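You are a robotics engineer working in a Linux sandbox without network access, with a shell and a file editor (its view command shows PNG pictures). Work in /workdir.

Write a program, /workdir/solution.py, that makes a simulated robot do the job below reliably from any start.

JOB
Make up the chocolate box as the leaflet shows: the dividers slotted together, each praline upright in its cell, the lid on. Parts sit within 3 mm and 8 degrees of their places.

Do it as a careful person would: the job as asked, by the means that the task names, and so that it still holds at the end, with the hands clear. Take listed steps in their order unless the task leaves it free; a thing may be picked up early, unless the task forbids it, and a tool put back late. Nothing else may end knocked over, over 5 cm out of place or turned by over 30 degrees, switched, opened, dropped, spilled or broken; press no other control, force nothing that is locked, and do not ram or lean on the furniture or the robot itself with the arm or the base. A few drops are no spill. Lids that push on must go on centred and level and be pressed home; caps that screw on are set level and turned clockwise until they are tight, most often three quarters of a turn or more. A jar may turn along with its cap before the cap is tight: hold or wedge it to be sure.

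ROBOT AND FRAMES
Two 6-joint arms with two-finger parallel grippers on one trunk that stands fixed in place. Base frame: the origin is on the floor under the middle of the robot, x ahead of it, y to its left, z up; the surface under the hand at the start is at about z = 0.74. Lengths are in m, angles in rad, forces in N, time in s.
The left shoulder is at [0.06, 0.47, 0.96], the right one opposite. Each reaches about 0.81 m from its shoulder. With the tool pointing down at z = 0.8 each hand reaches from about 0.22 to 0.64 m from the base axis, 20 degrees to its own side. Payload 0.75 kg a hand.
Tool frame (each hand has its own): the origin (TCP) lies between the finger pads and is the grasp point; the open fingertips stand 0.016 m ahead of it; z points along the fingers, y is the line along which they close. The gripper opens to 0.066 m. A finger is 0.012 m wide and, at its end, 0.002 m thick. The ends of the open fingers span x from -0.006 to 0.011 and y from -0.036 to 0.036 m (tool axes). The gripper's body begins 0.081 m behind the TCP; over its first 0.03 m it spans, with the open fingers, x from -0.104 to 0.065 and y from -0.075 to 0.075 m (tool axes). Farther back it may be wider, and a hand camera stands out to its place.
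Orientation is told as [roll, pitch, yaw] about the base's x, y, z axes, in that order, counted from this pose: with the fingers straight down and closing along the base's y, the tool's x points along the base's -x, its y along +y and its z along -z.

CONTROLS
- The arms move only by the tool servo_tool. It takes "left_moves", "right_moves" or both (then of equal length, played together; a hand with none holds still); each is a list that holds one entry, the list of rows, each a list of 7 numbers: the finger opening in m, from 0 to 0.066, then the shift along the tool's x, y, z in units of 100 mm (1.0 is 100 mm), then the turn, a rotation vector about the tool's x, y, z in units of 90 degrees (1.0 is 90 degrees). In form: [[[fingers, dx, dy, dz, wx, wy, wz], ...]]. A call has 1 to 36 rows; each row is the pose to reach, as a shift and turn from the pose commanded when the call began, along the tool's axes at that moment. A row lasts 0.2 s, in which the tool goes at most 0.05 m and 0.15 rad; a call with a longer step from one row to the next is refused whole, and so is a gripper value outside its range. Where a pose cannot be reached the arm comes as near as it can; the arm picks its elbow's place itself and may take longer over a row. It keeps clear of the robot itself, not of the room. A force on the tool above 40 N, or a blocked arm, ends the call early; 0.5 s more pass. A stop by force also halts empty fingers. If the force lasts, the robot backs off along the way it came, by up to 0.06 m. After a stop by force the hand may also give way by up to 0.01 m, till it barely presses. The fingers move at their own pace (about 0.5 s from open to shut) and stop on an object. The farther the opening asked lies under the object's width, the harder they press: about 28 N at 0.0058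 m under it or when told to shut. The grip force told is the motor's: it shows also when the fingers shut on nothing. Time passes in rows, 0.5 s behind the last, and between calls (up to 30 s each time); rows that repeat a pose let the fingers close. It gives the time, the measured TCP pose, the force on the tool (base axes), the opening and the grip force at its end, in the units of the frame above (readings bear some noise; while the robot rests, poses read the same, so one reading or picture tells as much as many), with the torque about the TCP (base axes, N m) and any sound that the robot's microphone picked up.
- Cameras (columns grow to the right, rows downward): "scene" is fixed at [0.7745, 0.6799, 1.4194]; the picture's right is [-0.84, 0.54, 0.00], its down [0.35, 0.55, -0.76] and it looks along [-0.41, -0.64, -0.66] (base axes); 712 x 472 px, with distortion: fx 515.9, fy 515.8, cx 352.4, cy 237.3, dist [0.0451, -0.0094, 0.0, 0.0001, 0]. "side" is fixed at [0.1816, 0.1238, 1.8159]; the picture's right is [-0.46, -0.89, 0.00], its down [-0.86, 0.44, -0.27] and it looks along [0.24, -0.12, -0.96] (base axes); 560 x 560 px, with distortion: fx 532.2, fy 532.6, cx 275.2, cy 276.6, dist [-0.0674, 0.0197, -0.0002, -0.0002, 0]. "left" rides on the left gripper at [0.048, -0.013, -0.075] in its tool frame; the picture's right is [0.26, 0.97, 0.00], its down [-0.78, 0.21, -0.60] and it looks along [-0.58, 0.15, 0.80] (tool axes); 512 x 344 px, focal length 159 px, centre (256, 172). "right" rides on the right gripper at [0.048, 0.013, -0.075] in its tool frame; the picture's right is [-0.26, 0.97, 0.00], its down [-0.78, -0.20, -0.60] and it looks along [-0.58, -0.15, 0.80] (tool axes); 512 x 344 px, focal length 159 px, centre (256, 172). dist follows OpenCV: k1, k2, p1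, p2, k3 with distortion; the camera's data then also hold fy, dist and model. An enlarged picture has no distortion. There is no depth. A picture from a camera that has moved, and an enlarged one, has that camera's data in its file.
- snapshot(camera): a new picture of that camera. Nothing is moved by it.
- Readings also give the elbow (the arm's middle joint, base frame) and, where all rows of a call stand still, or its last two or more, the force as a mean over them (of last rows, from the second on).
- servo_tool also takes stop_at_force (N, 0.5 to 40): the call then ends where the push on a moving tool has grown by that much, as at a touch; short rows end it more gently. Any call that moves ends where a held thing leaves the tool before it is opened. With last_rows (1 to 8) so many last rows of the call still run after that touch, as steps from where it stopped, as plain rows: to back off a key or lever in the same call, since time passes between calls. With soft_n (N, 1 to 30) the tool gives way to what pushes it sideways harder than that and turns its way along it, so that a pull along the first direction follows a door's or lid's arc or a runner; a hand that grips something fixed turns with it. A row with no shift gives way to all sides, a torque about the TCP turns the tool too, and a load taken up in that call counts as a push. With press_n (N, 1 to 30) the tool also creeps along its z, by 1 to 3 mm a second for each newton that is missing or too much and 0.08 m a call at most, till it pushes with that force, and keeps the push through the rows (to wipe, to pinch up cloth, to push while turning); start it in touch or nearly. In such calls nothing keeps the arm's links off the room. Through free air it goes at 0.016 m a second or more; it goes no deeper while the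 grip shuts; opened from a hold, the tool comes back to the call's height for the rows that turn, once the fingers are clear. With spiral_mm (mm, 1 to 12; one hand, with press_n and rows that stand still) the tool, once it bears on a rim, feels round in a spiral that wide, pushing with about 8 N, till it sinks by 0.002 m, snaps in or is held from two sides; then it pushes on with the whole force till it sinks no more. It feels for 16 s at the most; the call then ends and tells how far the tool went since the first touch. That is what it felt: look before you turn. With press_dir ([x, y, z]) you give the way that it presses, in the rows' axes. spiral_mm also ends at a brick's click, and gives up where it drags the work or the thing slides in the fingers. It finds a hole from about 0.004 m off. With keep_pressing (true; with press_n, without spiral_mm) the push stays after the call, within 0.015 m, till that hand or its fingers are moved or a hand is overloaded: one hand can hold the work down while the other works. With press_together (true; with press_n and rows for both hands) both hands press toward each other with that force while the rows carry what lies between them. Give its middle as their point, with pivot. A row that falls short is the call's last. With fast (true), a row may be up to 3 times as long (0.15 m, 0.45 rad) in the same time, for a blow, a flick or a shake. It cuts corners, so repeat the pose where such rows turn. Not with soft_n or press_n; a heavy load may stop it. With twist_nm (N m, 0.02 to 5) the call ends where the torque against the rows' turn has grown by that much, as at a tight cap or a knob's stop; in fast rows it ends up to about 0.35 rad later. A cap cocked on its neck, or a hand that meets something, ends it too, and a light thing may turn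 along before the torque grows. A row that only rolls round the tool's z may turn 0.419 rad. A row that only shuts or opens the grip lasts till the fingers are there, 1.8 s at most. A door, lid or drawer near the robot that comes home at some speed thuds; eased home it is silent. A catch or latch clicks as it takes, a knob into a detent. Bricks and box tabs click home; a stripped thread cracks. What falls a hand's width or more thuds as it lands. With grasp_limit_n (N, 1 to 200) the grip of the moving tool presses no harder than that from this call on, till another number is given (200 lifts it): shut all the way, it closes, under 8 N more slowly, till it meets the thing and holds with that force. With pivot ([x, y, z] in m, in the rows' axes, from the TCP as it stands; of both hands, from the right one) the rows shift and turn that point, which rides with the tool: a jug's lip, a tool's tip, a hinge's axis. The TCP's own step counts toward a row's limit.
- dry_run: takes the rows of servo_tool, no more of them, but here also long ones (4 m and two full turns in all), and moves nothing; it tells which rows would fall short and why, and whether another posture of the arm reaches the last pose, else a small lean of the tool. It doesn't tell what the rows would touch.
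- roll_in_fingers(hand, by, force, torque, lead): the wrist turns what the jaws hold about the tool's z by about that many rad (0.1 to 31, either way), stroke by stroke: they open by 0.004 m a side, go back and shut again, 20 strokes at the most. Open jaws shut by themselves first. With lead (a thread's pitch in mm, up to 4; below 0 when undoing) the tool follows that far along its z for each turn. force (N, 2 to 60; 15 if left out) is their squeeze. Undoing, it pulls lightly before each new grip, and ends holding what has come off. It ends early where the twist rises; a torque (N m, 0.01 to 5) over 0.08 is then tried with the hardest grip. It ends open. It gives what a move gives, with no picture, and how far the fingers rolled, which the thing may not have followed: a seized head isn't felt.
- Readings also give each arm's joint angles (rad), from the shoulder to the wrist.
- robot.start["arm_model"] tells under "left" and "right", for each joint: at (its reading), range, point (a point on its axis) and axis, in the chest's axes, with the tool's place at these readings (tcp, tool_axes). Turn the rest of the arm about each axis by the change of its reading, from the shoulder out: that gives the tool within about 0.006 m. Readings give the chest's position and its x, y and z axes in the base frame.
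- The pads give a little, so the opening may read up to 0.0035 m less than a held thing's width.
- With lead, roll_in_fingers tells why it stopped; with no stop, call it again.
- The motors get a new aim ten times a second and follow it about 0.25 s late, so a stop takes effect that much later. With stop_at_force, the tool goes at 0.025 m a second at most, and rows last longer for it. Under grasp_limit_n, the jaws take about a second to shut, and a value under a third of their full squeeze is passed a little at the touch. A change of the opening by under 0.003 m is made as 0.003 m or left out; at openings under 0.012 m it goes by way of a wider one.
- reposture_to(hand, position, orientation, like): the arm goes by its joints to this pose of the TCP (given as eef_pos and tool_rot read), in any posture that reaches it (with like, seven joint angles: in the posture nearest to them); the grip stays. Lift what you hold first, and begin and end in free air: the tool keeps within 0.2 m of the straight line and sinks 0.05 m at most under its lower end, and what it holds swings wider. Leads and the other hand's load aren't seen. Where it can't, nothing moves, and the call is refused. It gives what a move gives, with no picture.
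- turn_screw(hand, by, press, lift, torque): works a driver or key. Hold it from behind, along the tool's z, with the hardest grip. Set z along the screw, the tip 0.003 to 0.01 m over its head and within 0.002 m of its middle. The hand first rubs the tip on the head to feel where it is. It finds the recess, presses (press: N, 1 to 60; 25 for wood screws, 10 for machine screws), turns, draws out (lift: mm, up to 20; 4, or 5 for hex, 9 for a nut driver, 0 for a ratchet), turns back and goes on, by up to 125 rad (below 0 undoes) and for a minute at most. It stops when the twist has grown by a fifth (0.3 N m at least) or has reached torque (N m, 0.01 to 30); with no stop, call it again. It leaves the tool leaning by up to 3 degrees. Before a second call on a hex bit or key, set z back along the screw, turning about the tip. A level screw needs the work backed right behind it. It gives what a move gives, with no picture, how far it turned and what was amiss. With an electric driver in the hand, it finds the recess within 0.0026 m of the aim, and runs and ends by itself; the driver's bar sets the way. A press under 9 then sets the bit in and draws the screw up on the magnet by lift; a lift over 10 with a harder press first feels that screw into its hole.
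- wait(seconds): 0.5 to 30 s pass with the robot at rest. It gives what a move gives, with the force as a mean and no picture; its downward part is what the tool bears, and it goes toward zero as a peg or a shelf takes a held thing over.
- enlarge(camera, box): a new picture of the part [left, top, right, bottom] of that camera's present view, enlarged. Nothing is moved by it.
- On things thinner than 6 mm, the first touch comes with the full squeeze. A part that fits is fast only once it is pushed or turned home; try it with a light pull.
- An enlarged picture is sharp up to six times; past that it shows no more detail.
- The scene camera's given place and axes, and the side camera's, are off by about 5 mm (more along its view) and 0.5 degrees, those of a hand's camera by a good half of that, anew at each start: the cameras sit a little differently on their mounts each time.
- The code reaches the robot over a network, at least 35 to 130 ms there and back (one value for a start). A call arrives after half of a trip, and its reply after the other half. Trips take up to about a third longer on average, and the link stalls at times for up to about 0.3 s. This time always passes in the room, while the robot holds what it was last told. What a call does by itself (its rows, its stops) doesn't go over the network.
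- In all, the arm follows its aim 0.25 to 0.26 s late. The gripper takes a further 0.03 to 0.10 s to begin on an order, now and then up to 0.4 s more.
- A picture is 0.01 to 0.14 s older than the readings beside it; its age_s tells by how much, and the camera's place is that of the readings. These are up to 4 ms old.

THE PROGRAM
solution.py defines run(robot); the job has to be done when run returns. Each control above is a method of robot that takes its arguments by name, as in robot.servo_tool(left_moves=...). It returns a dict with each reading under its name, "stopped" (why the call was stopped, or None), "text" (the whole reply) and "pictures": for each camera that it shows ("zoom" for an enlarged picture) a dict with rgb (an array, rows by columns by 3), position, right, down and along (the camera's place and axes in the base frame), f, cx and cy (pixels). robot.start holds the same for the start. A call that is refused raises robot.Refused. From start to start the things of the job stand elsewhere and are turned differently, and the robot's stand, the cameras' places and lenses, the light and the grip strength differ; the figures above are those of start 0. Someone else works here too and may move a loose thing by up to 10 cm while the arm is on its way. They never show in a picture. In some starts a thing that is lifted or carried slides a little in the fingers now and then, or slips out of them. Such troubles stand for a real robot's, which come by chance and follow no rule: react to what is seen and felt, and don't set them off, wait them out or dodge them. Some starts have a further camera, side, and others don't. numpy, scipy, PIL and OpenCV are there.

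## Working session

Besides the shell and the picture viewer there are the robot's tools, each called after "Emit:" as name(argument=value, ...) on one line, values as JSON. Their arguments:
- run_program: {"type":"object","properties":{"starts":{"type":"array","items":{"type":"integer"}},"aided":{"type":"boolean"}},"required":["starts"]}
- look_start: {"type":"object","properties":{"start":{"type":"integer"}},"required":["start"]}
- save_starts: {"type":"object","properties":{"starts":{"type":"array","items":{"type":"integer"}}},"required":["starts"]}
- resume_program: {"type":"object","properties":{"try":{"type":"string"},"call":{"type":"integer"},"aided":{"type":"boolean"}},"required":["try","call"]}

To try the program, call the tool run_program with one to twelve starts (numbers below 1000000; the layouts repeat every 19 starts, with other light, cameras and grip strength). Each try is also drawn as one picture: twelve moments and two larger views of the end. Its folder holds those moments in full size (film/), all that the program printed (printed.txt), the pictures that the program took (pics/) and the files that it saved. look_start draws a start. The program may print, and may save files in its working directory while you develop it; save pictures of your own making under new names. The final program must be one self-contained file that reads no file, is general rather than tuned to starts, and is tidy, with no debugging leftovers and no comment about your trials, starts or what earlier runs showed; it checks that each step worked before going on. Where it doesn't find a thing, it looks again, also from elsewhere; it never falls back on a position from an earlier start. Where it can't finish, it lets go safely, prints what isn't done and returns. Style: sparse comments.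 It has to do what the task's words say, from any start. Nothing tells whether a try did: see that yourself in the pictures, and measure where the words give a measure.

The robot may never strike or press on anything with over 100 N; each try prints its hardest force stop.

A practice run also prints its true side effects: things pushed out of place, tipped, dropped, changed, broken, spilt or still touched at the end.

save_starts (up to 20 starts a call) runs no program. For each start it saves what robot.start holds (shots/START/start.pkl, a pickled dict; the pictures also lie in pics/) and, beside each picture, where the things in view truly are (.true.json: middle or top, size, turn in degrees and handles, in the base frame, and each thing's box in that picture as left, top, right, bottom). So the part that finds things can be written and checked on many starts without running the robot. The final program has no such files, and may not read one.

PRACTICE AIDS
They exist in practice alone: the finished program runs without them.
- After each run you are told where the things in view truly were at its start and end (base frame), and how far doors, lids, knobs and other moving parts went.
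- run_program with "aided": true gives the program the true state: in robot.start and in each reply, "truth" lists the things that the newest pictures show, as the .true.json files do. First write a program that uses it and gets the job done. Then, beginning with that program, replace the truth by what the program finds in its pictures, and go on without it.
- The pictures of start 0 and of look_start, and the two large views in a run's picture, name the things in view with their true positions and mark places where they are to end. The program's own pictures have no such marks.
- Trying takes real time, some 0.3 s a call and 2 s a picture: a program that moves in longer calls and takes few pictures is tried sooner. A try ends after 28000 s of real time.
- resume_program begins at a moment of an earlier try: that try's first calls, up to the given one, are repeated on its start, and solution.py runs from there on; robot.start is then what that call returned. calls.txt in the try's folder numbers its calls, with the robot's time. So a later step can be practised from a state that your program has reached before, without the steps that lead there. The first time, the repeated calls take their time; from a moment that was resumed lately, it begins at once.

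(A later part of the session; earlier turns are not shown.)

View /workdir/v/a.png

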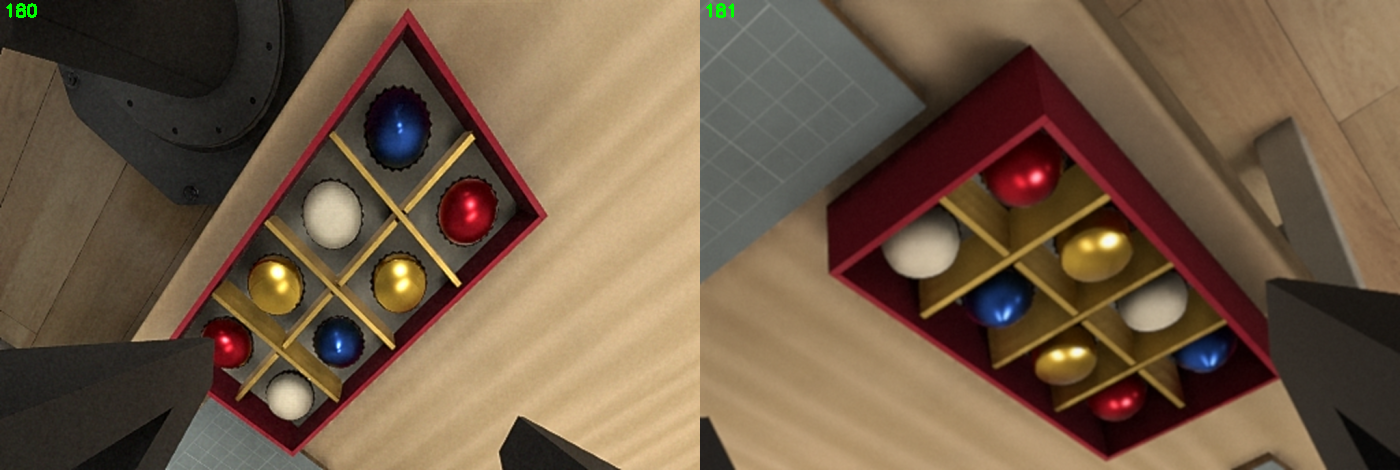

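```bash
cd /workdir && wc -l src/*.py && cat build.py && cat src/85_lid.py
```

```text
    94 src/10_geom.py
   205 src/20_vision.py
    90 src/30_shapes.py
   248 src/40_arm.py
   146 src/50_find.py
    84 src/55_pralines_seen.py
   188 src/60_cell.py
   290 src/70_table.py
   265 src/75_dividers.py
   360 src/80_pralines.py
   172 src/85_lid.py
    65 src/90_run.py
  2207 total
"""build.py [dev|final] [extra files]: joins src/*.py into solution.py; #DBG lines are for development only."""
import sys,glob
mode=sys.argv[1]; fs=sorted(glob.glob('/workdir/src/*.py'))
txt=[open(f).read() for f in fs]
if mode=='final':
    out=''.join(l for l in ''.join(txt).splitlines(True) if '#DBG' not in l).rstrip()+'\n'
else:
    out=txt[0]+open('/workdir/dev/hdr.py').read()+''.join(txt[1:])+''.join(open(f).read() for f in sys.argv[2:])
open('/workdir/solution.py','w').write(out); compile(out,'s','exec'); print(len(out.splitlines()),'lines')
# ---------------------------------------------------------------- the lid

LID_PLACE = flat(0, 0, 17.5 * MM, 0)
BY_BOW = pinch(0, 0, LID_HEIGHT + 2 * MM, 0)
HANGING = (4 * MM, 1 * MM, 3 * MM, 2 * DEG, 3 * DEG, 1 * DEG)
WIDELY = (10, 6, 3, 1.5, 1)
TWISTS = [flat(0, 0, 0, angle * DEG) for angle in (0, 7, -7, 15, -15, 180)]


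def by_print(view, lid):
    """The lid's pose with the roses at its edge toward -y; the leaflet has them over the near row."""
    strip = np.array(cuboid(range(-70, 71, 2), range(-37, -27, 2), (14,))) * MM

    def redness(pose):
        pixels = view.project(pose @ strip)[None]
        return (likeness(view.colours(pixels), RED) * view.shows(pixels)).sum()

    log('print',[round(float(redness(p))) for p in both_ways(lid)])  #DBG
    return max(both_ways(lid), key=redness)


class LidStep:
    """The left hand takes the lid by its bow and presses it on, while the right hand's camera follows the box."""

    def __init__(self, table):
        self.table, self.arm = table, table.left
        self.held, self.bridge, self.on_box = BY_BOW.inv, None, False

    def run(self):
        for _ in range(14):
            try:
                if self.holds():
                    self.put_on()
                elif self.bridge is None:
                    self.prepare()
                elif not self.on_box:
                    self.fetch()
                elif self.inspect():
                    return
            except Stopped:
                continue
        raise Trouble("the lid could not be put on")

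    def holds(self):
        return self.arm.opening == 0 and 0.01 < self.arm.gap < 0.024

    def facing(self):
        return turned_like(self.table.box, flat(0, 0, 0, self.arm.bearing(self.table.box.p)))

    def tool(self, depth, out=0.0, tilt=0.0):
        """Holds the lid's corner next to the arm so many mm under the rim and out from the box, lower than the rest by tilt mm."""
        box = self.facing()
        x, y = np.where((box.inv @ self.arm.chain.shoulder)[:2] > 0, 1, -1)
        corner = np.array([83 * x, 43 * y, 0]) * MM
        slant = turn([-y * tilt / 86, x * tilt / 166, 0])
        return box @ Pose(corner + np.array([out * x, out * y, -depth]) * MM + UP * RIM, slant) @ Pose(-corner) @ self.held.inv

    def in_reach(self):
        return all(self.arm.can(self.tool(depth, -5), 0.595) for depth in (-45, 12))

    def watch(self, things=()):
        """The box as the right hand's camera sees it, or None."""
        table = self.table
        fit = table.track_box(table.zoom(table.right, corners(BOX, table.box)), things)
        return level(fit.pose, TABLE) if fit.share > 0.5 else None

    def prepare(self):
        """The lid will hide the box from the left camera, so both cameras measure it beforehand."""
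        table, arm = self.table, self.arm
        table.station()
        if self.in_reach():
            arm.opening = WIDE
            table.travel(arm, self.tool(-30))
            own, other = table.close_up(arm, BOX, level(table.box, TABLE), [RED], LEVEL, others=table.contents(table.box)), self.watch()
            if own.share > 0.5 and other:
                table.box = level(own.pose, own.pose.p[2])
                self.bridge = table.box @ other.inv
                return
        table.recover_box()

    def find(self):
        table, arm = self.table, self.arm
        arm.opening = WIDE
        for views in table.searches(arm, table.lid.p if table.lid else arm.chain.shoulder * [1, 1, 0] + [0.3, -0.08, TABLE]):
            guess = table.lid_in(views)
            if guess:
                table.visit(arm, table.viewpoint(arm, guess.p + UP * LID_HEIGHT, 0.2))
                fit = table.close_up(arm, LID, guess, [RED], RESTING, WIDELY)
                if fit.share > 0.5:
                    table.lid = by_print(*fit.views, fit.pose)
                    return
        raise Trouble("the lid is not found")

    def fetch(self):
        """Takes the lid the way round that it has to go on; beyond the wrist's range, the closing fingers turn it a little."""
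        table, arm = self.table, self.arm
        self.find()
        lid = table.lid @ table.box.inv @ self.facing()
        twist = next((each for each in TWISTS if all(arm.can(lid @ each @ BY_BOW + UP * up, 0.6) for up in (0, 0.05))), None)
        if twist is None:
            raise Trouble("the lid is out of reach")
        arm.opening = 0.04
        table.travel(arm, lid @ twist @ BY_BOW + UP * 0.04)
        fit = table.close_up(arm, LID, lid, [RED], RESTING, WIDELY)
        if fit.share > 0.5:
            goal = fit.pose @ twist @ BY_BOW
            arm.line(goal + UP * 0.02, goal, step=0.008)
            arm.trim(goal, PAD, (1.5, 1, 1), 8)
            self.held = arm.pose.inv @ fit.pose @ twist
            arm.grip(0, grasp_limit_n=200)
            log('lid gripped',arm.gap,arm.reply['left_grip_force'],self.held,round(twist.yaw/DEG),arm.q/DEG)  #DBG
            if self.holds():
                arm.line(arm.pose + UP * 0.02, arm.pose + UP * 0.07, step=0.012)
            else:
                arm.grip(0.04)

    def measure(self):
        """Measures the lid in the hand and the box under it; tells whether both were seen."""
        table, arm = self.table, self.arm
        fit = table.close_up(arm, LID, arm.pose @ self.held, [RED], HANGING, WIDELY)
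        if fit.share > 0.5:
            self.held = arm.pose.inv @ fit.pose
        box = self.watch([(LID, arm.pose @ self.held)])
        log('  held',self.held)  #DBG
        if box:
            table.box = self.bridge @ box
        else:
            table.recover_box()
        return box is not None

    def put_on(self):
        """Hooks one corner over the box, draws it snug, levels the lid and presses it home."""
        table, arm = self.table, self.arm
        table.station()
        if not self.in_reach():
            return table.recover_box()
        arm.carry(self.tool(-45))
        table.lid = level(table.box, TABLE)
        if not self.measure():
            return None
        arm.line(self.tool(-6, 4.5, 8), step=0.008)
        if not self.measure():
            return None
        arm.trim(self.tool(-6, 4.5, 8), self.held.p, (1.2, 1.2, 1.5), 6)
        arm.line(self.tool(5, 4.5, 8), step=0.003)
        arm.trim(self.tool(5, 4.5, 8), self.held.p, (1.5, 1.5, 1), 4)
        log('  hooked',self.tool(5,4.5,8).inv@arm.pose,arm.force,true_lid(table))  #DBG
        home = self.tool(12.5, -5)
        arm.line(self.tool(5, -3, 8), self.tool(5, -5), home, step=0.002)
        log('  down',home.inv@arm.pose,arm.force,true_lid(table))  #DBG
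        if arm.pose.p[2] - home.p[2] > 5 * MM:
            return arm.line(arm.pose + UP * 0.015, arm.pose + UP * 0.05, step=0.005)
        self.on_box = True
        arm.line(home + UP * -0.011, step=0.002)
        arm.send([arm.aim] * 3)
        log('  pressed',home.inv@arm.pose,arm.force,true_lid(table))  #DBG
        arm.line(home + UP * MM, step=0.004)
        arm.grip(0.034)
        return arm.line(arm.pose + UP * 0.04, step=0.01)

    def inspect(self):
        """Tells whether the lid lies level, right down on the box."""
        table, arm = self.table, self.arm
        arm.opening = WIDE
        table.visit(arm, table.viewpoint(arm, table.box.p + UP * RIM, 0.22, slant=0.3))
        home = table.box @ LID_PLACE
        lid = table.close_up(arm, LID, home, [RED], RESTING, WIDELY, [(BOX, table.box)])
        log('LID',home.inv@lid.pose,round(lid.share,2),true_lid(table))  #DBG
        self.on_box = lid.share > 0.5 and abs(lid.pose.p[2] - home.p[2]) < 3 * MM and lid.pose.tilt < 2.2 * DEG
        return self.on_box
```

```bash
cd /workdir && cat src/10_geom.py src/20_vision.py src/30_shapes.py
```

```text
"""Makes up the chocolate box: dividers, pralines, lid."""
import re
from contextlib import suppress
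from copy import copy
from functools import cache, partial
from itertools import combinations

import cv2
import numpy as np
from scipy.optimize import least_squares
from scipy.spatial import ConvexHull
from scipy.spatial.transform import Rotation

MM = 1e-3
DEG = np.pi / 180
UP = np.array([0.0, 0.0, 1.0])


class Trouble(Exception):
    """A step did not work out."""


class Stopped(Trouble):
    """A move ended early; the hand has backed off."""


# ---------------------------------------------------------------- geometry

def turn(vector):
    return cv2.Rodrigues(np.array(vector, float))[0]


def turn_of(R):
    return Rotation.from_matrix(R).as_rotvec()


def about_z(angle):
    return turn([0, 0, angle])


def wrap(angle, period=2 * np.pi):
    return (angle + period / 2) % period - period / 2


def norm(v):
    return float(np.linalg.norm(v))


def heading(v):
    return float(np.arctan2(v[1], v[0]))


def pointing_down(yaw, lean=0.0):
    """Tool axes that face along yaw, with the fingers leaning forward by lean."""
    return about_z(yaw) @ turn([0, -lean, 0]) @ np.diag([-1.0, 1.0, -1.0])


class Pose:
    def __init__(self, p=(0, 0, 0), R=np.eye(3)):
        self.p, self.R = np.array(p, float), np.array(R, float)

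    def __matmul__(self, other):
        if isinstance(other, Pose):
            return Pose(self.p + self.R @ other.p, self.R @ other.R)
        return np.asarray(other, float) @ self.R.T + self.p

    def __add__(self, shift):
        return Pose(self.p + shift, self.R)

    @property
    def inv(self):
        return Pose(-self.R.T @ self.p, self.R.T)

    @property
    def yaw(self):
        return heading(self.R[:, 0])

    @property
    def tilt(self):
        return float(np.arccos(np.clip(self.R[2, 2], -1, 1)))

    @property
    def vector(self):
        return np.r_[self.p, turn_of(self.R)]


def moved(vector):
    return Pose(vector[:3], turn(vector[3:]))


def flat(x, y, z, yaw):
    return Pose([x, y, z], about_z(yaw))


# ---------------------------------------------------------------- pictures and model fitting

RED, GOLD, BLUE, WHITE, DARK, SHINE, MAT, CUP, OTHER = range(1, 10)


def ramp(x, low, high):
    return np.clip((x - low) / (high - low), 0, 1)


def likeness(rgb, stuff):
    """Grows the more a colour looks like this stuff; only differences count for SHINE, WHITE and DARK."""
    log = np.log(rgb + 12.0)
    red, yellow = log[..., 0] - log[..., 1], log[..., 1] - log[..., 2]
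    if stuff == RED:
        return ramp(red, 0.35, 0.8)
    if stuff == GOLD:
        return ramp(yellow, 0.3, 0.6) * ramp(red, 0.85, 0.6)
    if stuff == SHINE:
        return likeness(rgb, GOLD) + 1.5 * log[..., 1]
    if stuff == BLUE:
        return ramp(yellow, -0.15, -0.45)
    if stuff == MAT:
        return ramp(red + 0.5 * yellow, 0.14, 0.02) * ramp(rgb.max(-1), 45, 70)
    if stuff == CUP:
        brown = np.maximum(ramp(red - 0.8 * yellow, 0.02, 0.14), ramp(rgb.max(-1), 32, 20))
        return brown * ramp(red, 0.85, 0.6) * ramp(yellow, -0.2, -0.08) * ramp(rgb.max(-1), 125, 95)
    if stuff == WHITE:
        return 1.5 * log.min(-1)
    return -1.2 * log.max(-1)


class View:
    def __init__(self, picture):
        self.rgb = picture["rgb"].astype(np.float32)
        axes = np.array([picture["right"], picture["down"], picture["along"]]).T
        self.pose = Pose(picture["position"], Rotation.from_matrix(axes).as_matrix())
        self.f = picture["f"]
        self.centre = np.array([picture["cx"], picture["cy"]]) - 0.5
        self.dist = picture.get("dist", (0, 0))
        self.size = np.array(self.rgb.shape[1::-1])
        self.hidden = np.zeros(self.rgb.shape[:2], np.uint8)

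    def depth(self, points):
        return (np.asarray(points) - self.pose.p) @ self.pose.R[:, 2]

    def project(self, points):
        q = self.pose.inv @ points
        x = q[..., :2] / np.maximum(q[..., 2:], 2 * MM)
        if self.dist[0]:
            r = np.minimum((x * x).sum(-1, keepdims=True), 1.5)
            x = x * (1 + self.dist[0] * r + self.dist[1] * r * r)
        return x * self.f + self.centre

    def rays(self, pixels):
        x = (np.asarray(pixels) - self.centre) / self.f
        return np.concatenate([x, np.ones_like(x[..., :1])], -1) @ self.pose.R.T

    def colours(self, pixels):
        u = np.asarray(pixels, np.float32)
        return cv2.remap(self.rgb, u[..., 0], u[..., 1], cv2.INTER_LINEAR, borderMode=cv2.BORDER_REPLICATE)

    def shows(self, pixels, margin=2):
        inside = (pixels >= margin).all(-1) & (pixels <= self.size - 1 - margin).all(-1)
        u = np.clip(np.round(pixels), 0, self.size - 1).astype(int)
        return inside & (self.hidden[u[..., 1], u[..., 0]] == 0)

    def paint(self, mask, points, value=1):
        outline = cv2.convexHull(np.round(np.clip(self.project(points), -2e4, 2e4) * 8).astype(np.int32))
        cv2.fillConvexPoly(mask, outline, value, cv2.LINE_8, 3)


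class Part:
    """A convex solid of one stuff, from its corners in mm."""

    def __init__(self, corners, stuff):
        hull = ConvexHull(np.array(corners, float) * MM)
        self.stuff, self.corners = stuff, hull.points[hull.vertices]
        _, first, face = np.unique(hull.equations.round(6) + 0.0, axis=0, return_index=True, return_inverse=True)
        face = face.ravel()
        self.planes = hull.equations[first]
        edges = [(np.delete(hull.simplices[i], k), face[i], face[j])
                 for i, row in enumerate(hull.neighbors) for k, j in enumerate(row) if face[i] < face[j]]
        self.edges = hull.points[np.array([e[0] for e in edges])]
        self.sides = np.array([e[1:] for e in edges])

    def outline(self, eye, step):
        """Points on the edges that bound the solid as seen from eye, and their directions."""
        front = self.planes[:, :3] @ eye + self.planes[:, 3] > 0
        edges = self.edges[front[self.sides[:, 0]] != front[self.sides[:, 1]]]
        along = edges[:, 1] - edges[:, 0]
        length = np.linalg.norm(along, axis=1)
        count = np.maximum(np.where(length > 1.5 * MM, 2, 1), np.round(length / step)).astype(int)
        which = np.repeat(np.arange(len(edges)), count)
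        share = (np.arange(len(which)) - (np.cumsum(count) - count)[which] + 0.5) / count[which]
        return edges[which, 0] + along[which] * share[:, None], (along / length[:, None])[which]

    def hit(self, eye, rays):
        speed = rays @ self.planes[:, :3].T
        t = -(self.planes[:, :3] @ eye + self.planes[:, 3]) / np.where(speed == 0, 1e-12, speed)
        enter, leave = np.where(speed < 0, t, -np.inf).max(1), np.where(speed < 0, np.inf, t).min(1)
        return np.where((enter < leave) & (enter > 0), enter, np.inf)


def cast(bodies, eye, rays):
    depth, stuff = np.full(len(rays), np.inf), np.zeros(len(rays), int)
    for shape, pose in bodies:
        local_eye, local_rays = pose.inv @ eye, rays @ pose.R
        for part in shape:
            t = part.hit(local_eye, local_rays)
            stuff[t < depth] = part.stuff
            depth = np.minimum(depth, t)
    return depth, stuff


def contour(view, shape, pose, stuff, step, others=()):
    """Visible border of a stuff: model points, pixels, outward normals, depths."""
    found = [part.outline(pose.inv @ view.pose.p, step) for part in shape if stuff != SHINE or part.stuff == SHINE]
    points, along = np.vstack([f[0] for f in found]), np.vstack([f[1] for f in found])
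    pixels, depth = view.project(pose @ points), view.depth(pose @ points)
    tangent = view.project(pose @ (points + along * 1e-4)) - pixels
    length = np.linalg.norm(tangent, axis=1)
    keep = (depth > 0.02) & (length * depth > 0.1e-4 * view.f) & view.shows(pixels, 3)
    points, pixels, depth = points[keep], pixels[keep], depth[keep]
    normal = tangent[keep][:, ::-1] * [-1, 1] / length[keep, None]
    aside = normal * (3e-5 * view.f / depth)[:, None]
    bodies = [(shape, pose), *others]
    (t0, s0), (t1, s1) = (cast(bodies, view.pose.p, view.rays(pixels + k * aside)) for k in (-1, 1))
    if stuff == GOLD:
        s0, s1 = np.where(s0 == SHINE, GOLD, s0), np.where(s1 == SHINE, GOLD, s1)
    keep = ((s0 == stuff) != (s1 == stuff)) & (np.minimum(t0, t1) > depth - 1.2 * MM)
    normal = np.where((s0 == stuff)[:, None], normal, -normal)
    return points[keep], pixels[keep], normal[keep], depth[keep]


def find_edges(view, pixels, normal, stuff, reach):
    """Where, along each normal and within reach pixels, the stuff ends."""
    m = 4
    x = np.arange(-2 * int(reach + 4), 2 * int(reach + 4) + 1) * 0.5
    line = pixels[:, None] + x[None, :, None] * normal[:, None]
    tangent = (normal[:, ::-1] * [-1, 1])[:, None]
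    rgb = sum(view.colours(line + k * tangent) for k in (-1, 0, 1)) / 3
    like = likeness(rgb, stuff)

    def at(values, k):
        return values[:, m + 1 + k:len(x) - m - 1 + k]

    drop = np.minimum(np.maximum(at(like, -m), at(like, -2)) - at(like, m), 1)
    slope = np.linalg.norm(at(rgb, 1) - at(rgb, -1), axis=-1)
    score = np.where(drop > 0.3, drop * np.sqrt(slope), 0) * np.exp(-0.5 * (at(x[None], 0) / reach) ** 2)
    best = score.argmax(1) + m + 1
    window = rgb[np.arange(len(rgb))[:, None], best[:, None] + np.arange(-m - 1, m + 2)]
    rise = (window * (window[:, -2] - window[:, 1])[:, None]).sum(-1)
    rise = rise[:, 2:] - rise[:, :-2]
    rise = np.maximum(rise - 0.35 * rise.max(1, keepdims=True), 0)
    offset = x[best] + (rise * np.arange(-m, m + 1) * 0.5).sum(1) / (rise.sum(1) + 1e-6)
    edge = pixels + offset[:, None] * normal
    return edge, (score.max(1) > 0.8) & view.shows(edge + 2 * normal) & view.shows(edge - 2 * normal)


class Fit:
    """Pose of a shape that best explains its borders in the views.

    sigma: how far (m, rad, in the shape's axes) it may lie from the guess; reach: search widths in mm."""

    def __init__(self, views, shape, guess, stuffs, sigma, reach=(4, 2, 1), step=2 * MM, others=()):
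        self.views, self.pose, self.share, self.count, self.info = views, guess, 0.0, 0, np.zeros((6, 6))
        stiff = 1 / np.array(sigma) ** 2
        for width in reach:
            self.marks, expected = [], 0
            for view in views:
                for stuff in stuffs:
                    points, pixels, normal, depth = contour(view, shape, self.pose, stuff, step, others)
                    if len(points):
                        wide = max(2.0, width * MM * view.f / np.median(depth))
                        edge, ok = find_edges(view, pixels, normal, stuff, wide)
                        self.marks.append((view, points[ok], edge[ok], normal[ok]))
                        expected += len(points)
            if sum(len(mark[1]) for mark in self.marks) < 8:
                return
            for k in range(7):
                slopes, miss, noise = self.misses()
                scale = np.maximum(1.5 * noise, 0.6 * width * MM * 0.7 ** k)
                weight = 0.25 / (noise * (1 + (miss / scale) ** 2)) ** 2
                self.info = slopes.T @ (slopes * weight[:, None])
                pull = slopes.T @ (weight * miss) + stiff * (self.pose.inv @ guess).vector
                self.pose = self.pose @ moved(np.linalg.solve(self.info + np.diag(stiff), pull))
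        self.count = int((np.abs(miss) < 3 * noise).sum())
        self.share = self.count / expected

    @staticmethod
    def best(views, shape, guesses, *args, **options):
        return max((Fit(views, shape, guess, *args, **options) for guess in guesses), key=lambda fit: fit.count * fit.share ** 2)

    def misses(self):
        slopes, miss, noise = [], [], []
        for view, points, edge, normal in self.marks:
            q = view.pose.inv @ (self.pose @ points)
            pixel = q[:, 2] / view.f
            out = np.c_[normal, -(normal * q[:, :2]).sum(1) / q[:, 2]] @ view.pose.R.T @ self.pose.R
            slopes.append(np.c_[out, np.cross(points, out)])
            miss.append(((edge - view.project(self.pose @ points)) * normal).sum(1) * pixel)
            noise.append(np.hypot(0.3 * pixel, 0.12 * MM))
        return np.vstack(slopes), np.concatenate(miss), np.concatenate(noise)


# ---------------------------------------------------------------- the things (mm; origin in the middle of the underside)

TABLE = 0.74
BOARD = TABLE + 6 * MM
FLOOR = 3.2 * MM
RIM = 30 * MM
DIVIDER_HEIGHT = 21 * MM
LID_HEIGHT = 14 * MM


def cuboid(xs, ys, zs):
    return [(x, y, z) for x in xs for y in ys for z in zs]


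def plate(outline):
    return Part([(x, y, z) for x, z in outline for y in (-1, 1)], GOLD)


def top_edge(x0, x1):
    return Part(cuboid((x0, x1), (-1, 1), (21, 21.02)), SHINE)


def tooth(x0, x1, bevel0, bevel1):
    return [plate([(x0, 10.5), (x0, 18), (x0 + bevel0, 21), (x1 - bevel1, 21), (x1, 18), (x1, 10.5)]),
            top_edge(x0 + bevel0, x1 - bevel1)]


class Divider:
    """A kind of divider: its solids, its holder's, where it is pinched (mm) and how far askew it enters the box."""

    def __init__(self, parts, length, holder, along, depth, skew):
        self.parts, self.length, self.along, self.depth, self.skew = parts, length, along * MM, depth * MM, skew * DEG
        self.holder = [Part(cuboid((-holder, holder), (1.4 * s, 9.4 * s), (0, 6)), OTHER) for s in (-1, 1)]

    def __iter__(self):
        return iter(self.parts)


BOX = ([Part(cuboid((-81.5, 81.5), (39 * s, 41.5 * s), (0, 30)), RED) for s in (-1, 1)]
       + [Part(cuboid((79 * s, 81.5 * s), (-39, 39), (0, 30)), RED) for s in (-1, 1)]
       + [Part(cuboid((-79, 79), (-39, 39), (0, 4.4)), OTHER)])
LONG = Divider([plate([(-78.5, 0), (78.5, 0), (78.5, 10.5), (-78.5, 10.5)])] + tooth(-78.5, -41.35, 0, 1.35)
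               + tooth(-38.65, -1.35, 1.35, 1.35) + tooth(1.35, 38.65, 1.35, 1.35) + tooth(41.35, 78.5, 1.35, 0),
               length=157, holder=47, along=-20, depth=9, skew=15)
SHORT = Divider([plate([(-38.5, 10.5), (38.5, 10.5), (38.5, 21), (-38.5, 21)]), top_edge(-38.5, 38.5)]
                + [plate([(38.5 * s, 0), (2.7 * s, 0), (1.35 * s, 3), (1.35 * s, 10.5), (38.5 * s, 10.5)]) for s in (-1, 1)],
                length=77, holder=24, along=12, depth=7, skew=20)
LID = ([Part(cuboid((-84, 84), (-44, 44), (0, 14)), RED),
        Part(cuboid((-80.3, 80.3), (-40.3, 40.3), (14, 14.05)), OTHER),
        Part(cuboid((-84.3, 84.3), (-9, 9), (0.2, 14.3)), GOLD)]
       + [Part(cuboid((3 * s,), (-9, 9), (14, 25)) + cuboid((22 * s, 39 * s), (-9, 9), (14, 38)), GOLD) for s in (-1, 1)])


def lathe(profile, stuff):
    angles = np.arange(18) * 20 * DEG
    return Part([(r * np.cos(a), r * np.sin(a), z) for r, z in profile for a in angles], stuff)


# A praline's origin is the middle of its cup's rim.
CUP_HEIGHT = 11 * MM
DOMES = {RED: [(11.9, 0), (11.7, 3.5), (10.3, 7), (7, 9.1), (2, 9.8)],
         GOLD: [(12.2, 0), (12.1, 6.5), (11.1, 8.9), (8.5, 10)],
         BLUE: [(12.2, 0), (11.5, 2.9), (9, 6.9), (5.4, 9.8), (1.3, 11.3)],
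         WHITE: [(12.3, 0), (12.1, 4.6), (10.9, 7.4), (7.5, 9), (3, 9.3)]}
PRALINE = {colour: [lathe([(10.7, -10.7), (13.3, 0)], CUP), lathe(dome, colour)] for colour, dome in DOMES.items()}


def fingertips(gap):
    return [Part([(x, s * (gap * 500 + y), z) for x, y, z in cuboid((-2.5, 7.6), (0, 1.45), (16,))
                  + [(-11.4, 2.1, -14), (14.8, 2.1, -14), (-11.4, 14.7, -14), (13.5, 14.7, -14)]], DARK) for s in (-1, 1)]


def finger_hulls(gap):
    """Corner lists (m, tool axes) that enclose the fingers."""
    hulls = (cuboid((-3.3, 8.4), (-0.5, 2.2), (16.7,)) + cuboid((-19, 21), (3.5, 26), (-40,)),
             cuboid((-19, 20), (4, 24), (-36,)) + cuboid((-23, 29), (4.5, 27), (-47, -58)) + cuboid((-23, 26), (4.5, 30), (-81,)))
    return [(np.array(hull) * MM + [0, gap / 2, 0]) * [1, s, 1] for hull in hulls for s in (-1, 1)]


HAND_HULLS = [np.array(cuboid((-104, 70), (-78, 78), (-62, -125))) * MM, np.array(cuboid((-70, 50), (-45, 45), (-125, -240))) * MM]
HAND_POINTS = np.array(cuboid(range(-104, 70, 13), range(-78, 79, 13), (-81,)) + cuboid((30, 50, 70), range(-39, 40, 13), (-64,))
                       + cuboid((-104, -60, 70), (-78, 0, 78), (-100, -125)) + cuboid((-70, 50), (-45, 45), range(-145, -250, -20))) * MM


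def finger_points(gap):
    """Points on the fingers' outer edges (m, tool axes)."""
    return np.array([(x, s * (gap * 500 + y), 16 - h) for h in np.r_[0:20:0.5, 20:60:4] for s in (-1, 1)
                     for x in (-2.5 - 0.3 * h, 2.5, 7.6 + 0.24 * h) for y in (0, 1.45 + 0.44 * h)]) * MM
```

```bash
cd /workdir && cat src/40_arm.py src/50_find.py
```

```text
# ---------------------------------------------------------------- arms

JOINTS = [0, 1, 3, 4, 5, 6]
WIDE = 0.066
WRIST = np.array([0, 0, -0.2])
BASE_FRONT, BASE_TOP, POST, TRUNK = 0.19, 0.855, 0.13, 0.14


class Chain:
    """Kinematics of one arm."""

    def __init__(self, start, side):
        model = start["arm_model"][side]
        chest = Pose(start["chest position"], Rotation.from_matrix(np.array(start["chest axes"]).T).as_matrix())
        self.rest, self.limits = np.array(model["at"])[JOINTS], np.array(model["range"])[JOINTS]
        self.points = chest @ np.array(model["point"])[JOINTS]
        axes = np.array(model["axis"])[JOINTS] @ chest.R.T
        self.axes = axes / np.linalg.norm(axes, axis=1, keepdims=True)
        self.tool = chest @ Pose(model["tcp"], Rotation.from_matrix(np.array(model["tool_axes"]).T).as_matrix())
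        self.shoulder = self.points[1]

    def frames(self, q):
        frames = [Pose()]
        for axis, point, angle in zip(self.axes, self.points, q - self.rest):
            R = turn(axis * angle)
            frames.append(frames[-1] @ Pose(point - R @ point, R))
        return frames

    def pose(self, q):
        return self.frames(q)[-1] @ self.tool

    def joints(self, goal, seed=None):
        if seed is None:
            swing, way = heading(goal @ WRIST - self.shoulder), self.axes[0, 2]
            q = np.array([way * swing, 0.5, 1.3, 0, 1.3, wrap(way * (swing + np.pi / 2 - heading(goal.R[:, 1])))])
        else:
            q = np.array(seed)
        for _ in range(40):
            frames = self.frames(q)
            pose = frames[-1] @ self.tool
            miss = np.r_[goal.p - pose.p, turn_of(goal.R @ pose.R.T)]
            if np.abs(miss).max() < 1e-6:
                if seed is None:
                    q[5] = wrap(q[5])
                return q
            axes = np.array([f.R @ axis for f, axis in zip(frames, self.axes)])
            points = np.array([f @ point for f, point in zip(frames, self.points)])
            slopes = np.c_[np.cross(axes, pose.p - points), axes].T
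            change = np.linalg.solve(slopes.T @ slopes + 1e-6 * np.eye(6), slopes.T @ miss)
            q += change * min(1, 0.4 / np.abs(change).max())
        return None


class Arm:
    """Moves by true poses: offsets hold the calibration; the aim leads each joint by its sag and friction."""

    def __init__(self, robot, side):
        self.robot, self.side, self.chain = robot, side, Chain(robot.start, side)
        self.outward = np.sign(self.chain.shoulder[1])
        self.offsets, self.way, self.learned = np.zeros(6), np.zeros(6), np.zeros((2, 6))
        self.opening = WIDE
        self.read(robot.start)
        self.lens = View(robot.start["pictures"][side])
        self.given_mount = self.mount = self.chain.pose(self.q).inv @ self.lens.pose
        self.anchor()

    def read(self, reply):
        R = Rotation.from_euler("xyz", reply[self.side + "_tool_rot"]).as_matrix() @ pointing_down(0)
        self.q = np.array(reply[self.side + "_joint angles"])[JOINTS]
        exact = self.chain.joints(Pose(reply[self.side + "_eef_pos"], R), self.q)
        self.q = self.q if exact is None else exact
        self.gap = reply[self.side + "_finger_gap"]
        self.force = np.array(reply[self.side + "_wrist_force"])
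        self.reply = reply

    @property
    def pose(self):
        return self.chain.pose(self.q + self.offsets)

    @property
    def camera(self):
        return self.pose @ self.mount

    def lead(self, q, way):
        out = norm((self.chain.pose(q) @ WRIST - self.chain.shoulder)[:2]) - 0.4
        sag = np.array([0, -0.8 - 3.3 * out, -0.48, 0, 0, 0])
        friction = np.array([0.1, 0.75 + 1.5 * out, 0.32, 0.2, 0.27, 0.22])
        return (sag + way * friction) * DEG + ((1 - way) * self.learned[0] + (1 + way) * self.learned[1]) / 2

    def bearing(self, point):
        return heading(point - self.chain.shoulder)

    def stretch(self, pose):
        return norm(pose @ WRIST - self.chain.shoulder)

    def can(self, pose, most=0.58):
        """Whether the pose is within easy reach, clear of the robot's body and of the wrist's singular posture."""
        hand = pose @ HAND_POINTS
        at_body = (np.hypot(*(hand - self.chain.shoulder).T[:2]) < POST) | (np.hypot(*hand.T[:2]) < TRUNK)
        if self.stretch(pose) > most or (at_body | (hand[:, 0] < BASE_FRONT) & (hand[:, 2] < BASE_TOP)).any():
            return False
        q = self.chain.joints(pose)
        spare = np.array([0.12, 0.04, 0.12, 0.12, 0.12, 0.12])
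        return q is not None and q[4] > 0.15 and bool((((q - self.offsets)[:, None] - self.chain.limits) * [1, -1] > spare[:, None]).all())

    def hulls(self):
        pose, frames = self.pose, self.chain.frames(self.q + self.offsets)
        cube = np.array(cuboid(*[(-0.045, 0.045)] * 3))
        forearm = np.vstack([frames[3] @ self.chain.points[2] + cube, pose @ WRIST + cube])
        return [pose @ hull for hull in finger_hulls(self.gap) + HAND_HULLS] + [forearm]

    def play(self, aims, **options):
        """Plays joint aims as rows; tells whether they ran to their end."""
        for first in range(0, len(aims), 36):
            origin, rows = self.chain.pose(self.aim).inv, []
            for self.aim in aims[first:first + 36]:
                step = (origin @ self.chain.pose(self.aim)).vector
                rows.append([float(v) for v in (self.opening, *step[:3] * 10, *step[3:] * 2 / np.pi)])
            self.read(self.robot.servo_tool(**{self.side + "_moves": [rows]}, **options))
            shortfall = max(map(float, re.findall(r"short by ([\d.]+) m", self.reply["text"])), default=0)
            if 'out of reach' in self.reply['text']: log('SHORTFALL',[l for l in self.reply['text'].splitlines() if 'reach' in l])  #DBG
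            if self.reply["stopped"] or shortfall > 2.5 * MM:
                log('STOP',self.side,self.reply["stopped"],self.force,self.reply['t'],self.pose)  #DBG
                return False
        return True

    def send(self, aims, **options):
        if not self.play(aims, **options):
            reason = self.reply["stopped"] or "out of reach"
            self.back_off()
            raise Stopped(f"the {self.side} arm was stopped: {reason}")

    def anchor(self):
        """Rows count from a command that cannot be read; this sets it outright."""
        self.aim = self.q + self.lead(self.q, self.way)
        pose = self.chain.pose(self.aim)
        angles = Rotation.from_matrix(pose.R @ pointing_down(0)).as_euler("xyz")
        before=self.q  #DBG
        with suppress(self.robot.Refused):
            self.read(self.robot.reposture_to(hand=self.side, position=pose.p.tolist(), orientation=angles.tolist(),
                                              like=list(self.reply[self.side + "_joint angles"])))
        log('anchor',self.side,((self.q-before)/DEG).round(1),(self.learned/DEG).round(1).tolist(),self.reply['stopped'])  #DBG

    def back_off(self):
        start = self.aim = self.q
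        end = self.chain.joints(self.chain.pose(start) + UP * 0.04, start)
        self.play([start + (end - start) * k / 6 for k in range(1, 7)] if end is not None else [start])
        self.way = np.sign(self.q - start) * (np.abs(self.q - start) > 0.3 * DEG)
        self.anchor()

    def learn(self, before):
        lag = self.aim - self.q - self.lead(self.q, self.way)
        for row, way in zip(self.learned, (-1, 1)):
            row += 0.3 * np.clip(lag, -0.6 * DEG, 0.6 * DEG) * (self.way == way) * ((self.q - before) * way > 0.25 * DEG)

    def follow(self, path, **options):
        """Leads the joints along these true angles."""
        aims, aim, at, before = [], self.aim, self.q.copy(), self.q
        for q in path:
            q = q - self.offsets
            go = np.abs(q - at) > 0.1 * DEG
            self.way, at = np.where(go, np.sign(q - at), self.way), np.where(go, q, at)
            last, aim = aim, np.where(go, q + self.lead(q, self.way), aim)
            count = self.rows_between(last, aim, 0.048, 0.145)
            aims += [last + (aim - last) * k / count for k in range(1, count + 1)]
        self.send(aims, **options)
        self.learn(before)

    def rows_between(self, a, b, shift, angle):
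        for count in range(1, 200):
            poses = [self.chain.pose(a + (b - a) * k / count) for k in range(count + 1)]
            steps = np.array([(p.inv @ q).vector for p, q in zip(poses, poses[1:])])
            over = max(np.linalg.norm(steps[:, :3], axis=1).max() / shift, np.linalg.norm(steps[:, 3:], axis=1).max() / angle)
            if over <= 1:
                break
        return count

    def line(self, *goals, step=0.02, **options):
        path, q, at = [], self.q + self.offsets, self.pose
        for goal in goals:
            spin = turn_of(goal.R @ at.R.T)
            count = int(max(norm(goal.p - at.p) / step, norm(spin) / min(0.12, 12 * step))) + 1
            for k in np.arange(1, count + 1) / count:
                q = self.chain.joints(Pose(at.p + (goal.p - at.p) * k, turn(spin * k) @ at.R), q)
                if q is None:
                    raise Trouble("a place is out of reach")
                path.append(q)
            at = goal
        self.follow(path, **options)

    def slopes(self, point):
        """How each joint moves a point of the tool outward, sideways and up, and how it turns the tool about z."""
        frames = self.chain.frames(self.q + self.offsets)
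        axes = np.array([f.R @ axis for f, axis in zip(frames, self.chain.axes)])
        pivots = np.array([f @ pivot for f, pivot in zip(frames, self.chain.points)])
        R = about_z(self.bearing(self.pose.p))
        return np.c_[np.cross(axes, self.pose @ point - pivots) @ R, axes[:, 2]].T, R

    def trim(self, goal, point=(0, 0, 0), within=(0.6, 0.6, 1.2), tries=16):
        """Brings a point of the tool within so many mm (outward, sideways, up) of its goal.

        The joints stick and slip by about a millimetre, so it tries repeatedly and with as few as will do."""
        within, extra = np.r_[np.array(within) * MM, 0.7 * DEG], np.zeros(6)
        trail=[]  #DBG
        for attempt in range(tries + 1):
            slopes, R = self.slopes(point)
            miss = np.r_[(goal @ point - self.pose @ point) @ R, turn_of(goal.R @ self.pose.R.T)[2]]
            trail.append(miss[:3]*1e3)  #DBG
            good = (np.abs(miss) < within * max(1, 2 * attempt / tries)).all()
            if good or attempt == tries or norm(miss[:3]) > 0.02:
                log('     trim',attempt,good,(miss/[MM,MM,MM,DEG]).round(1),np.min(trail,0).round(1),np.max(trail,0).round(1))  #DBG
                return good
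            joints = np.array([4 if abs(slopes[0, 4]) > 0.11 else 2, 0, 1, 5])
            change, active = np.zeros(6), np.zeros(4, bool)
            for _ in range(3):
                active |= np.abs(miss - slopes @ change) > 0.9 * within
                change[joints[active]] = np.linalg.lstsq(slopes[active][:, joints[active]], miss[active], rcond=0.02)[0]
            change *= min(1, 1.5 * DEG / np.abs(change).max())
            before, self.way = self.q, np.sign(change)
            extra *= np.sign(extra) == self.way
            self.send([self.q + 0.8 * change + extra + self.lead(self.q, self.way)])
            self.learn(before)
            stuck = (self.q - before) * self.way < 0.35 * np.abs(change)
            extra = stuck * np.clip(extra + self.way * np.array([0.07, 0.14, 0.1, 0, 0.13, 0.15]) * DEG, -DEG, DEG)

    def swing(self, goal, step=0.035, **options):
        a, b = self.q + self.offsets, self.chain.joints(goal)
        if b is None:
            raise Trouble("a place is out of reach")
        count = self.rows_between(a, b, step, 4 * step)
        self.follow([a + (b - a) * k / count for k in range(1, count + 1)], **options)

    def carry(self, goal):
        """Across at the greater of the two heights."""
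        height = max(self.pose.p[2], goal.p[2])
        self.line(self.pose + UP * (height - self.pose.p[2]))
        self.swing(goal + UP * (height - goal.p[2]), step=0.025)
        self.line(goal)

    def grip(self, opening, **options):
        self.opening = opening
        self.send([self.aim], **options)

    def relax(self, opening, **options):
        """Moves the fingers with the joints aimed at the middle of their friction, where they creep least."""
        self.opening, self.way = opening, np.zeros(6)
        self.send([self.q + self.lead(self.q, self.way)], **options)

# ---------------------------------------------------------------- finding things on the table

CELL = 2 * MM
GRID = np.dstack(np.meshgrid(np.arange(0.16, 0.78, CELL), np.arange(-0.68, 0.76, CELL), indexing="ij"))
STANDING = (0.02, 0.02, 0.5 * MM, 0.003, 0.003, 0.2)
FREE = (0.02, 0.02, 0.02, 0.08, 0.08, 0.2)


def rectified(view, z):
    """The picture as seen from above at height z, and how much each cell of it counts."""
    points = np.dstack([GRID, np.full(GRID.shape[:2], z)])
    pixels, depth = view.project(points), view.depth(points)
    steep = (view.pose.p[2] - z) / np.linalg.norm(points - view.pose.p, axis=-1)
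    detail = np.minimum(view.f * CELL / np.maximum(depth, 0.05), 1.5)
    return view.colours(pixels), view.shows(pixels) * (depth > 0.05) * (steep > 0.4) * detail ** 2 * steep ** 3


def overhead(views, z, *measures):
    totals, weights = np.zeros((len(measures), *GRID.shape[:2])), 1e-3
    for view in views:
        rgb, weight = rectified(view, z)
        for total, measure in zip(totals, measures):
            total += weight * (measure(rgb) if callable(measure) else likeness(rgb, measure))
        weights = weights + weight
    return (totals / weights).astype(np.float32)


def footprint(pose, length, width):
    local = (GRID - pose.p[:2]) @ pose.R[:2, :2]
    return (np.abs(local) < np.array([length, width]) * MM / 2).all(-1)


def matches(score, z, count, apart, yaws=np.arange(0, 180, 5) * DEG):
    """Best places of a pattern; score gets a function that averages a map over a zone of the pattern."""
    x, y = np.meshgrid(*[np.arange(-55, 56) * CELL / MM] * 2, indexing="ij")
    best, best_yaw = np.full(GRID.shape[:2], -9.0), np.zeros(GRID.shape[:2])
    for yaw in yaws:
        u, v = np.abs(x * np.cos(yaw) + y * np.sin(yaw)), np.abs(y * np.cos(yaw) - x * np.sin(yaw))

        def mean(layer, zone):
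            mask = zone(u, v).astype(np.float32)
            return cv2.filter2D(layer, -1, mask / mask.sum(), borderType=cv2.BORDER_CONSTANT)

        mean.yaw = yaw
        value = score(mean)
        best_yaw[value > best] = yaw
        best = np.maximum(best, value)
    found = []
    for _ in range(count):
        at = np.unravel_index(best.argmax(), best.shape)
        found.append((float(best[at]), flat(*GRID[at], z, best_yaw[at])))
        best[np.linalg.norm(GRID - GRID[at], axis=-1) < apart] = -9
    return found


def border(length, width, inner, outer):
    def zone(u, v):
        beyond = np.maximum(u - length / 2, v - width / 2)
        return (beyond > inner) & (beyond < outer)
    return zone


def ribbon(u, v):
    return (u < 80) & (v < 7)


def box_candidates(views, packed=False):
    red, gold = overhead(views, TABLE + RIM / 2, RED, GOLD)

    def score(mean):
        value = mean(red, border(163, 83, -5, 3)) - mean(red, border(163, 83, 15, 25))
        return value if packed else value - mean(red + gold, lambda u, v: (u < 55) & (v < 15))

    return [pose for value, pose in matches(score, TABLE, 3, 0.06) if value > 0.2]


def lid_candidates(views):
    red, gold = overhead(views, BOARD + LID_HEIGHT, RED, GOLD)

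    def score(mean):
        return np.minimum(mean(gold, ribbon) - mean(gold, lambda u, v: (u < 80) & (v > 22) & (v < 38)),
                          2 * (mean(red, border(168, 88, -4, 1)) - mean(red, border(168, 88, 15, 25))))

    return [pose for value, pose in matches(score, BOARD, 2, 0.06) if value > 0.2]


def divider_candidates(views, length, clear):
    gold, mat = overhead(views, BOARD + DIVIDER_HEIGHT - MM, GOLD, MAT)
    gold = ramp(gold, 0.04, 0.2) * clear

    def beside(u, v):
        return (u < length / 2) & (v > 15) & (v < 22)

    def score(mean):
        def strip(low, high):
            return mean(gold, lambda u, v: (u >= low) & (u < high) & (v < 2.1))

        along = np.min([strip(k * length / 6, (k + 1) * length / 6) for k in range(3)], 0)
        return (along - strip(length / 2 + 3, length / 2 + 13) - mean(gold, beside)) * ramp(mean(mat, beside), 0.1, 0.4)

    log('div',[(round(v,2),(p.p[:2]*1e3).astype(int).tolist()) for v,p in matches(score, BOARD, 2 if length>100 else 5, 0.04, np.arange(0, 180, 3) * DEG)])  #DBG
    return [pose for value, pose in matches(score, BOARD, 3, 0.04, np.arange(0, 180, 3) * DEG) if value > 0.55]


def oddness(rgb):
    """How much a place differs from the ground around it."""
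    ground = cv2.medianBlur(rgb.astype(np.uint8), 31) + 12.0
    change = np.log((rgb + 12.0) / ground)
    tint = np.linalg.norm(change - change.mean(-1, keepdims=True), axis=-1)
    return np.maximum.reduce([ramp(tint, 0.15, 0.3), ramp(change.mean(-1), -0.45, -0.75), ramp(change[..., 2], 0.1, 0.3)])


def praline_candidates(views, clear):
    odd = overhead(views, TABLE + 0.018, oddness)[0]

    def score(mean):
        return (mean(odd, lambda u, v: np.hypot(u, v) < 12) - 1.5 * mean(odd, lambda u, v: np.abs(np.hypot(u, v) - 21) < 2)) * clear

    return [pose.p for value, pose in matches(score, TABLE + 0.014, 14, 0.022, [0]) if value > 0.3]


def ground_marks(views):
    """Where the mats lie, and what the leaflet covers: it is lighter and less yellow than the wood around it."""
    grey, green, blue = overhead(views, BOARD, MAT, lambda rgb: rgb[..., 1], lambda rgb: rgb[..., 2])
    wood = ((grey < 0.1) & (green > 30) & (GRID[..., 0] > 0.35)).astype(np.float32)
    green, blue = (light * cv2.GaussianBlur(wood, (0, 0), 35) / (cv2.GaussianBlur(wood * light, (0, 0), 35) + 1e-6) for light in (green, blue))
    paper = cv2.morphologyEx(((green > 1.08) & (blue > 1.1 * green)).astype(np.uint8), cv2.MORPH_OPEN, np.ones((3, 3)))
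    _, labels, sizes, _ = cv2.connectedComponentsWithStats(paper * (GRID[..., 0] > 0.56))
    leaflet = (labels > 0) & (sizes[labels, cv2.CC_STAT_WIDTH] * CELL > 0.15) & np.isin(labels, labels[GRID[..., 0] > 0.68])
    return cv2.morphologyEx((grey > 0.5).astype(np.uint8), cv2.MORPH_OPEN, np.ones((7, 7))) > 0, np.maximum.accumulate(leaflet)


def table_front(views):
    """How far each place lies behind the table's front edge."""
    colours = np.log(np.dstack(overhead(views, TABLE, *[lambda rgb, k=k: rgb[..., k] for k in range(3)])) + 12)
    jump = np.linalg.norm(colours[3:] - colours[:-3], axis=-1)
    columns = np.flatnonzero(np.abs(GRID[0, :, 1]) < 0.6)
    slopes, rows = np.arange(-4, 5) * 0.01, np.arange(10, 100)
    shifts = np.round(slopes[:, None] * GRID[0, columns, 1] / CELL).astype(int)
    score = np.percentile(jump[np.maximum(rows[:, None, None] + shifts, 0), columns], 35, axis=-1)
    last = np.flatnonzero(score.max(1) > 0.3 * score.max())[-1]
    score[:max(last - 3, 0)] = 0
    row, slope = np.unravel_index(score.argmax(), score.shape)
    return GRID[..., 0] - GRID[rows[row] + 2, 0, 0] - slopes[slope] * GRID[..., 1]
```

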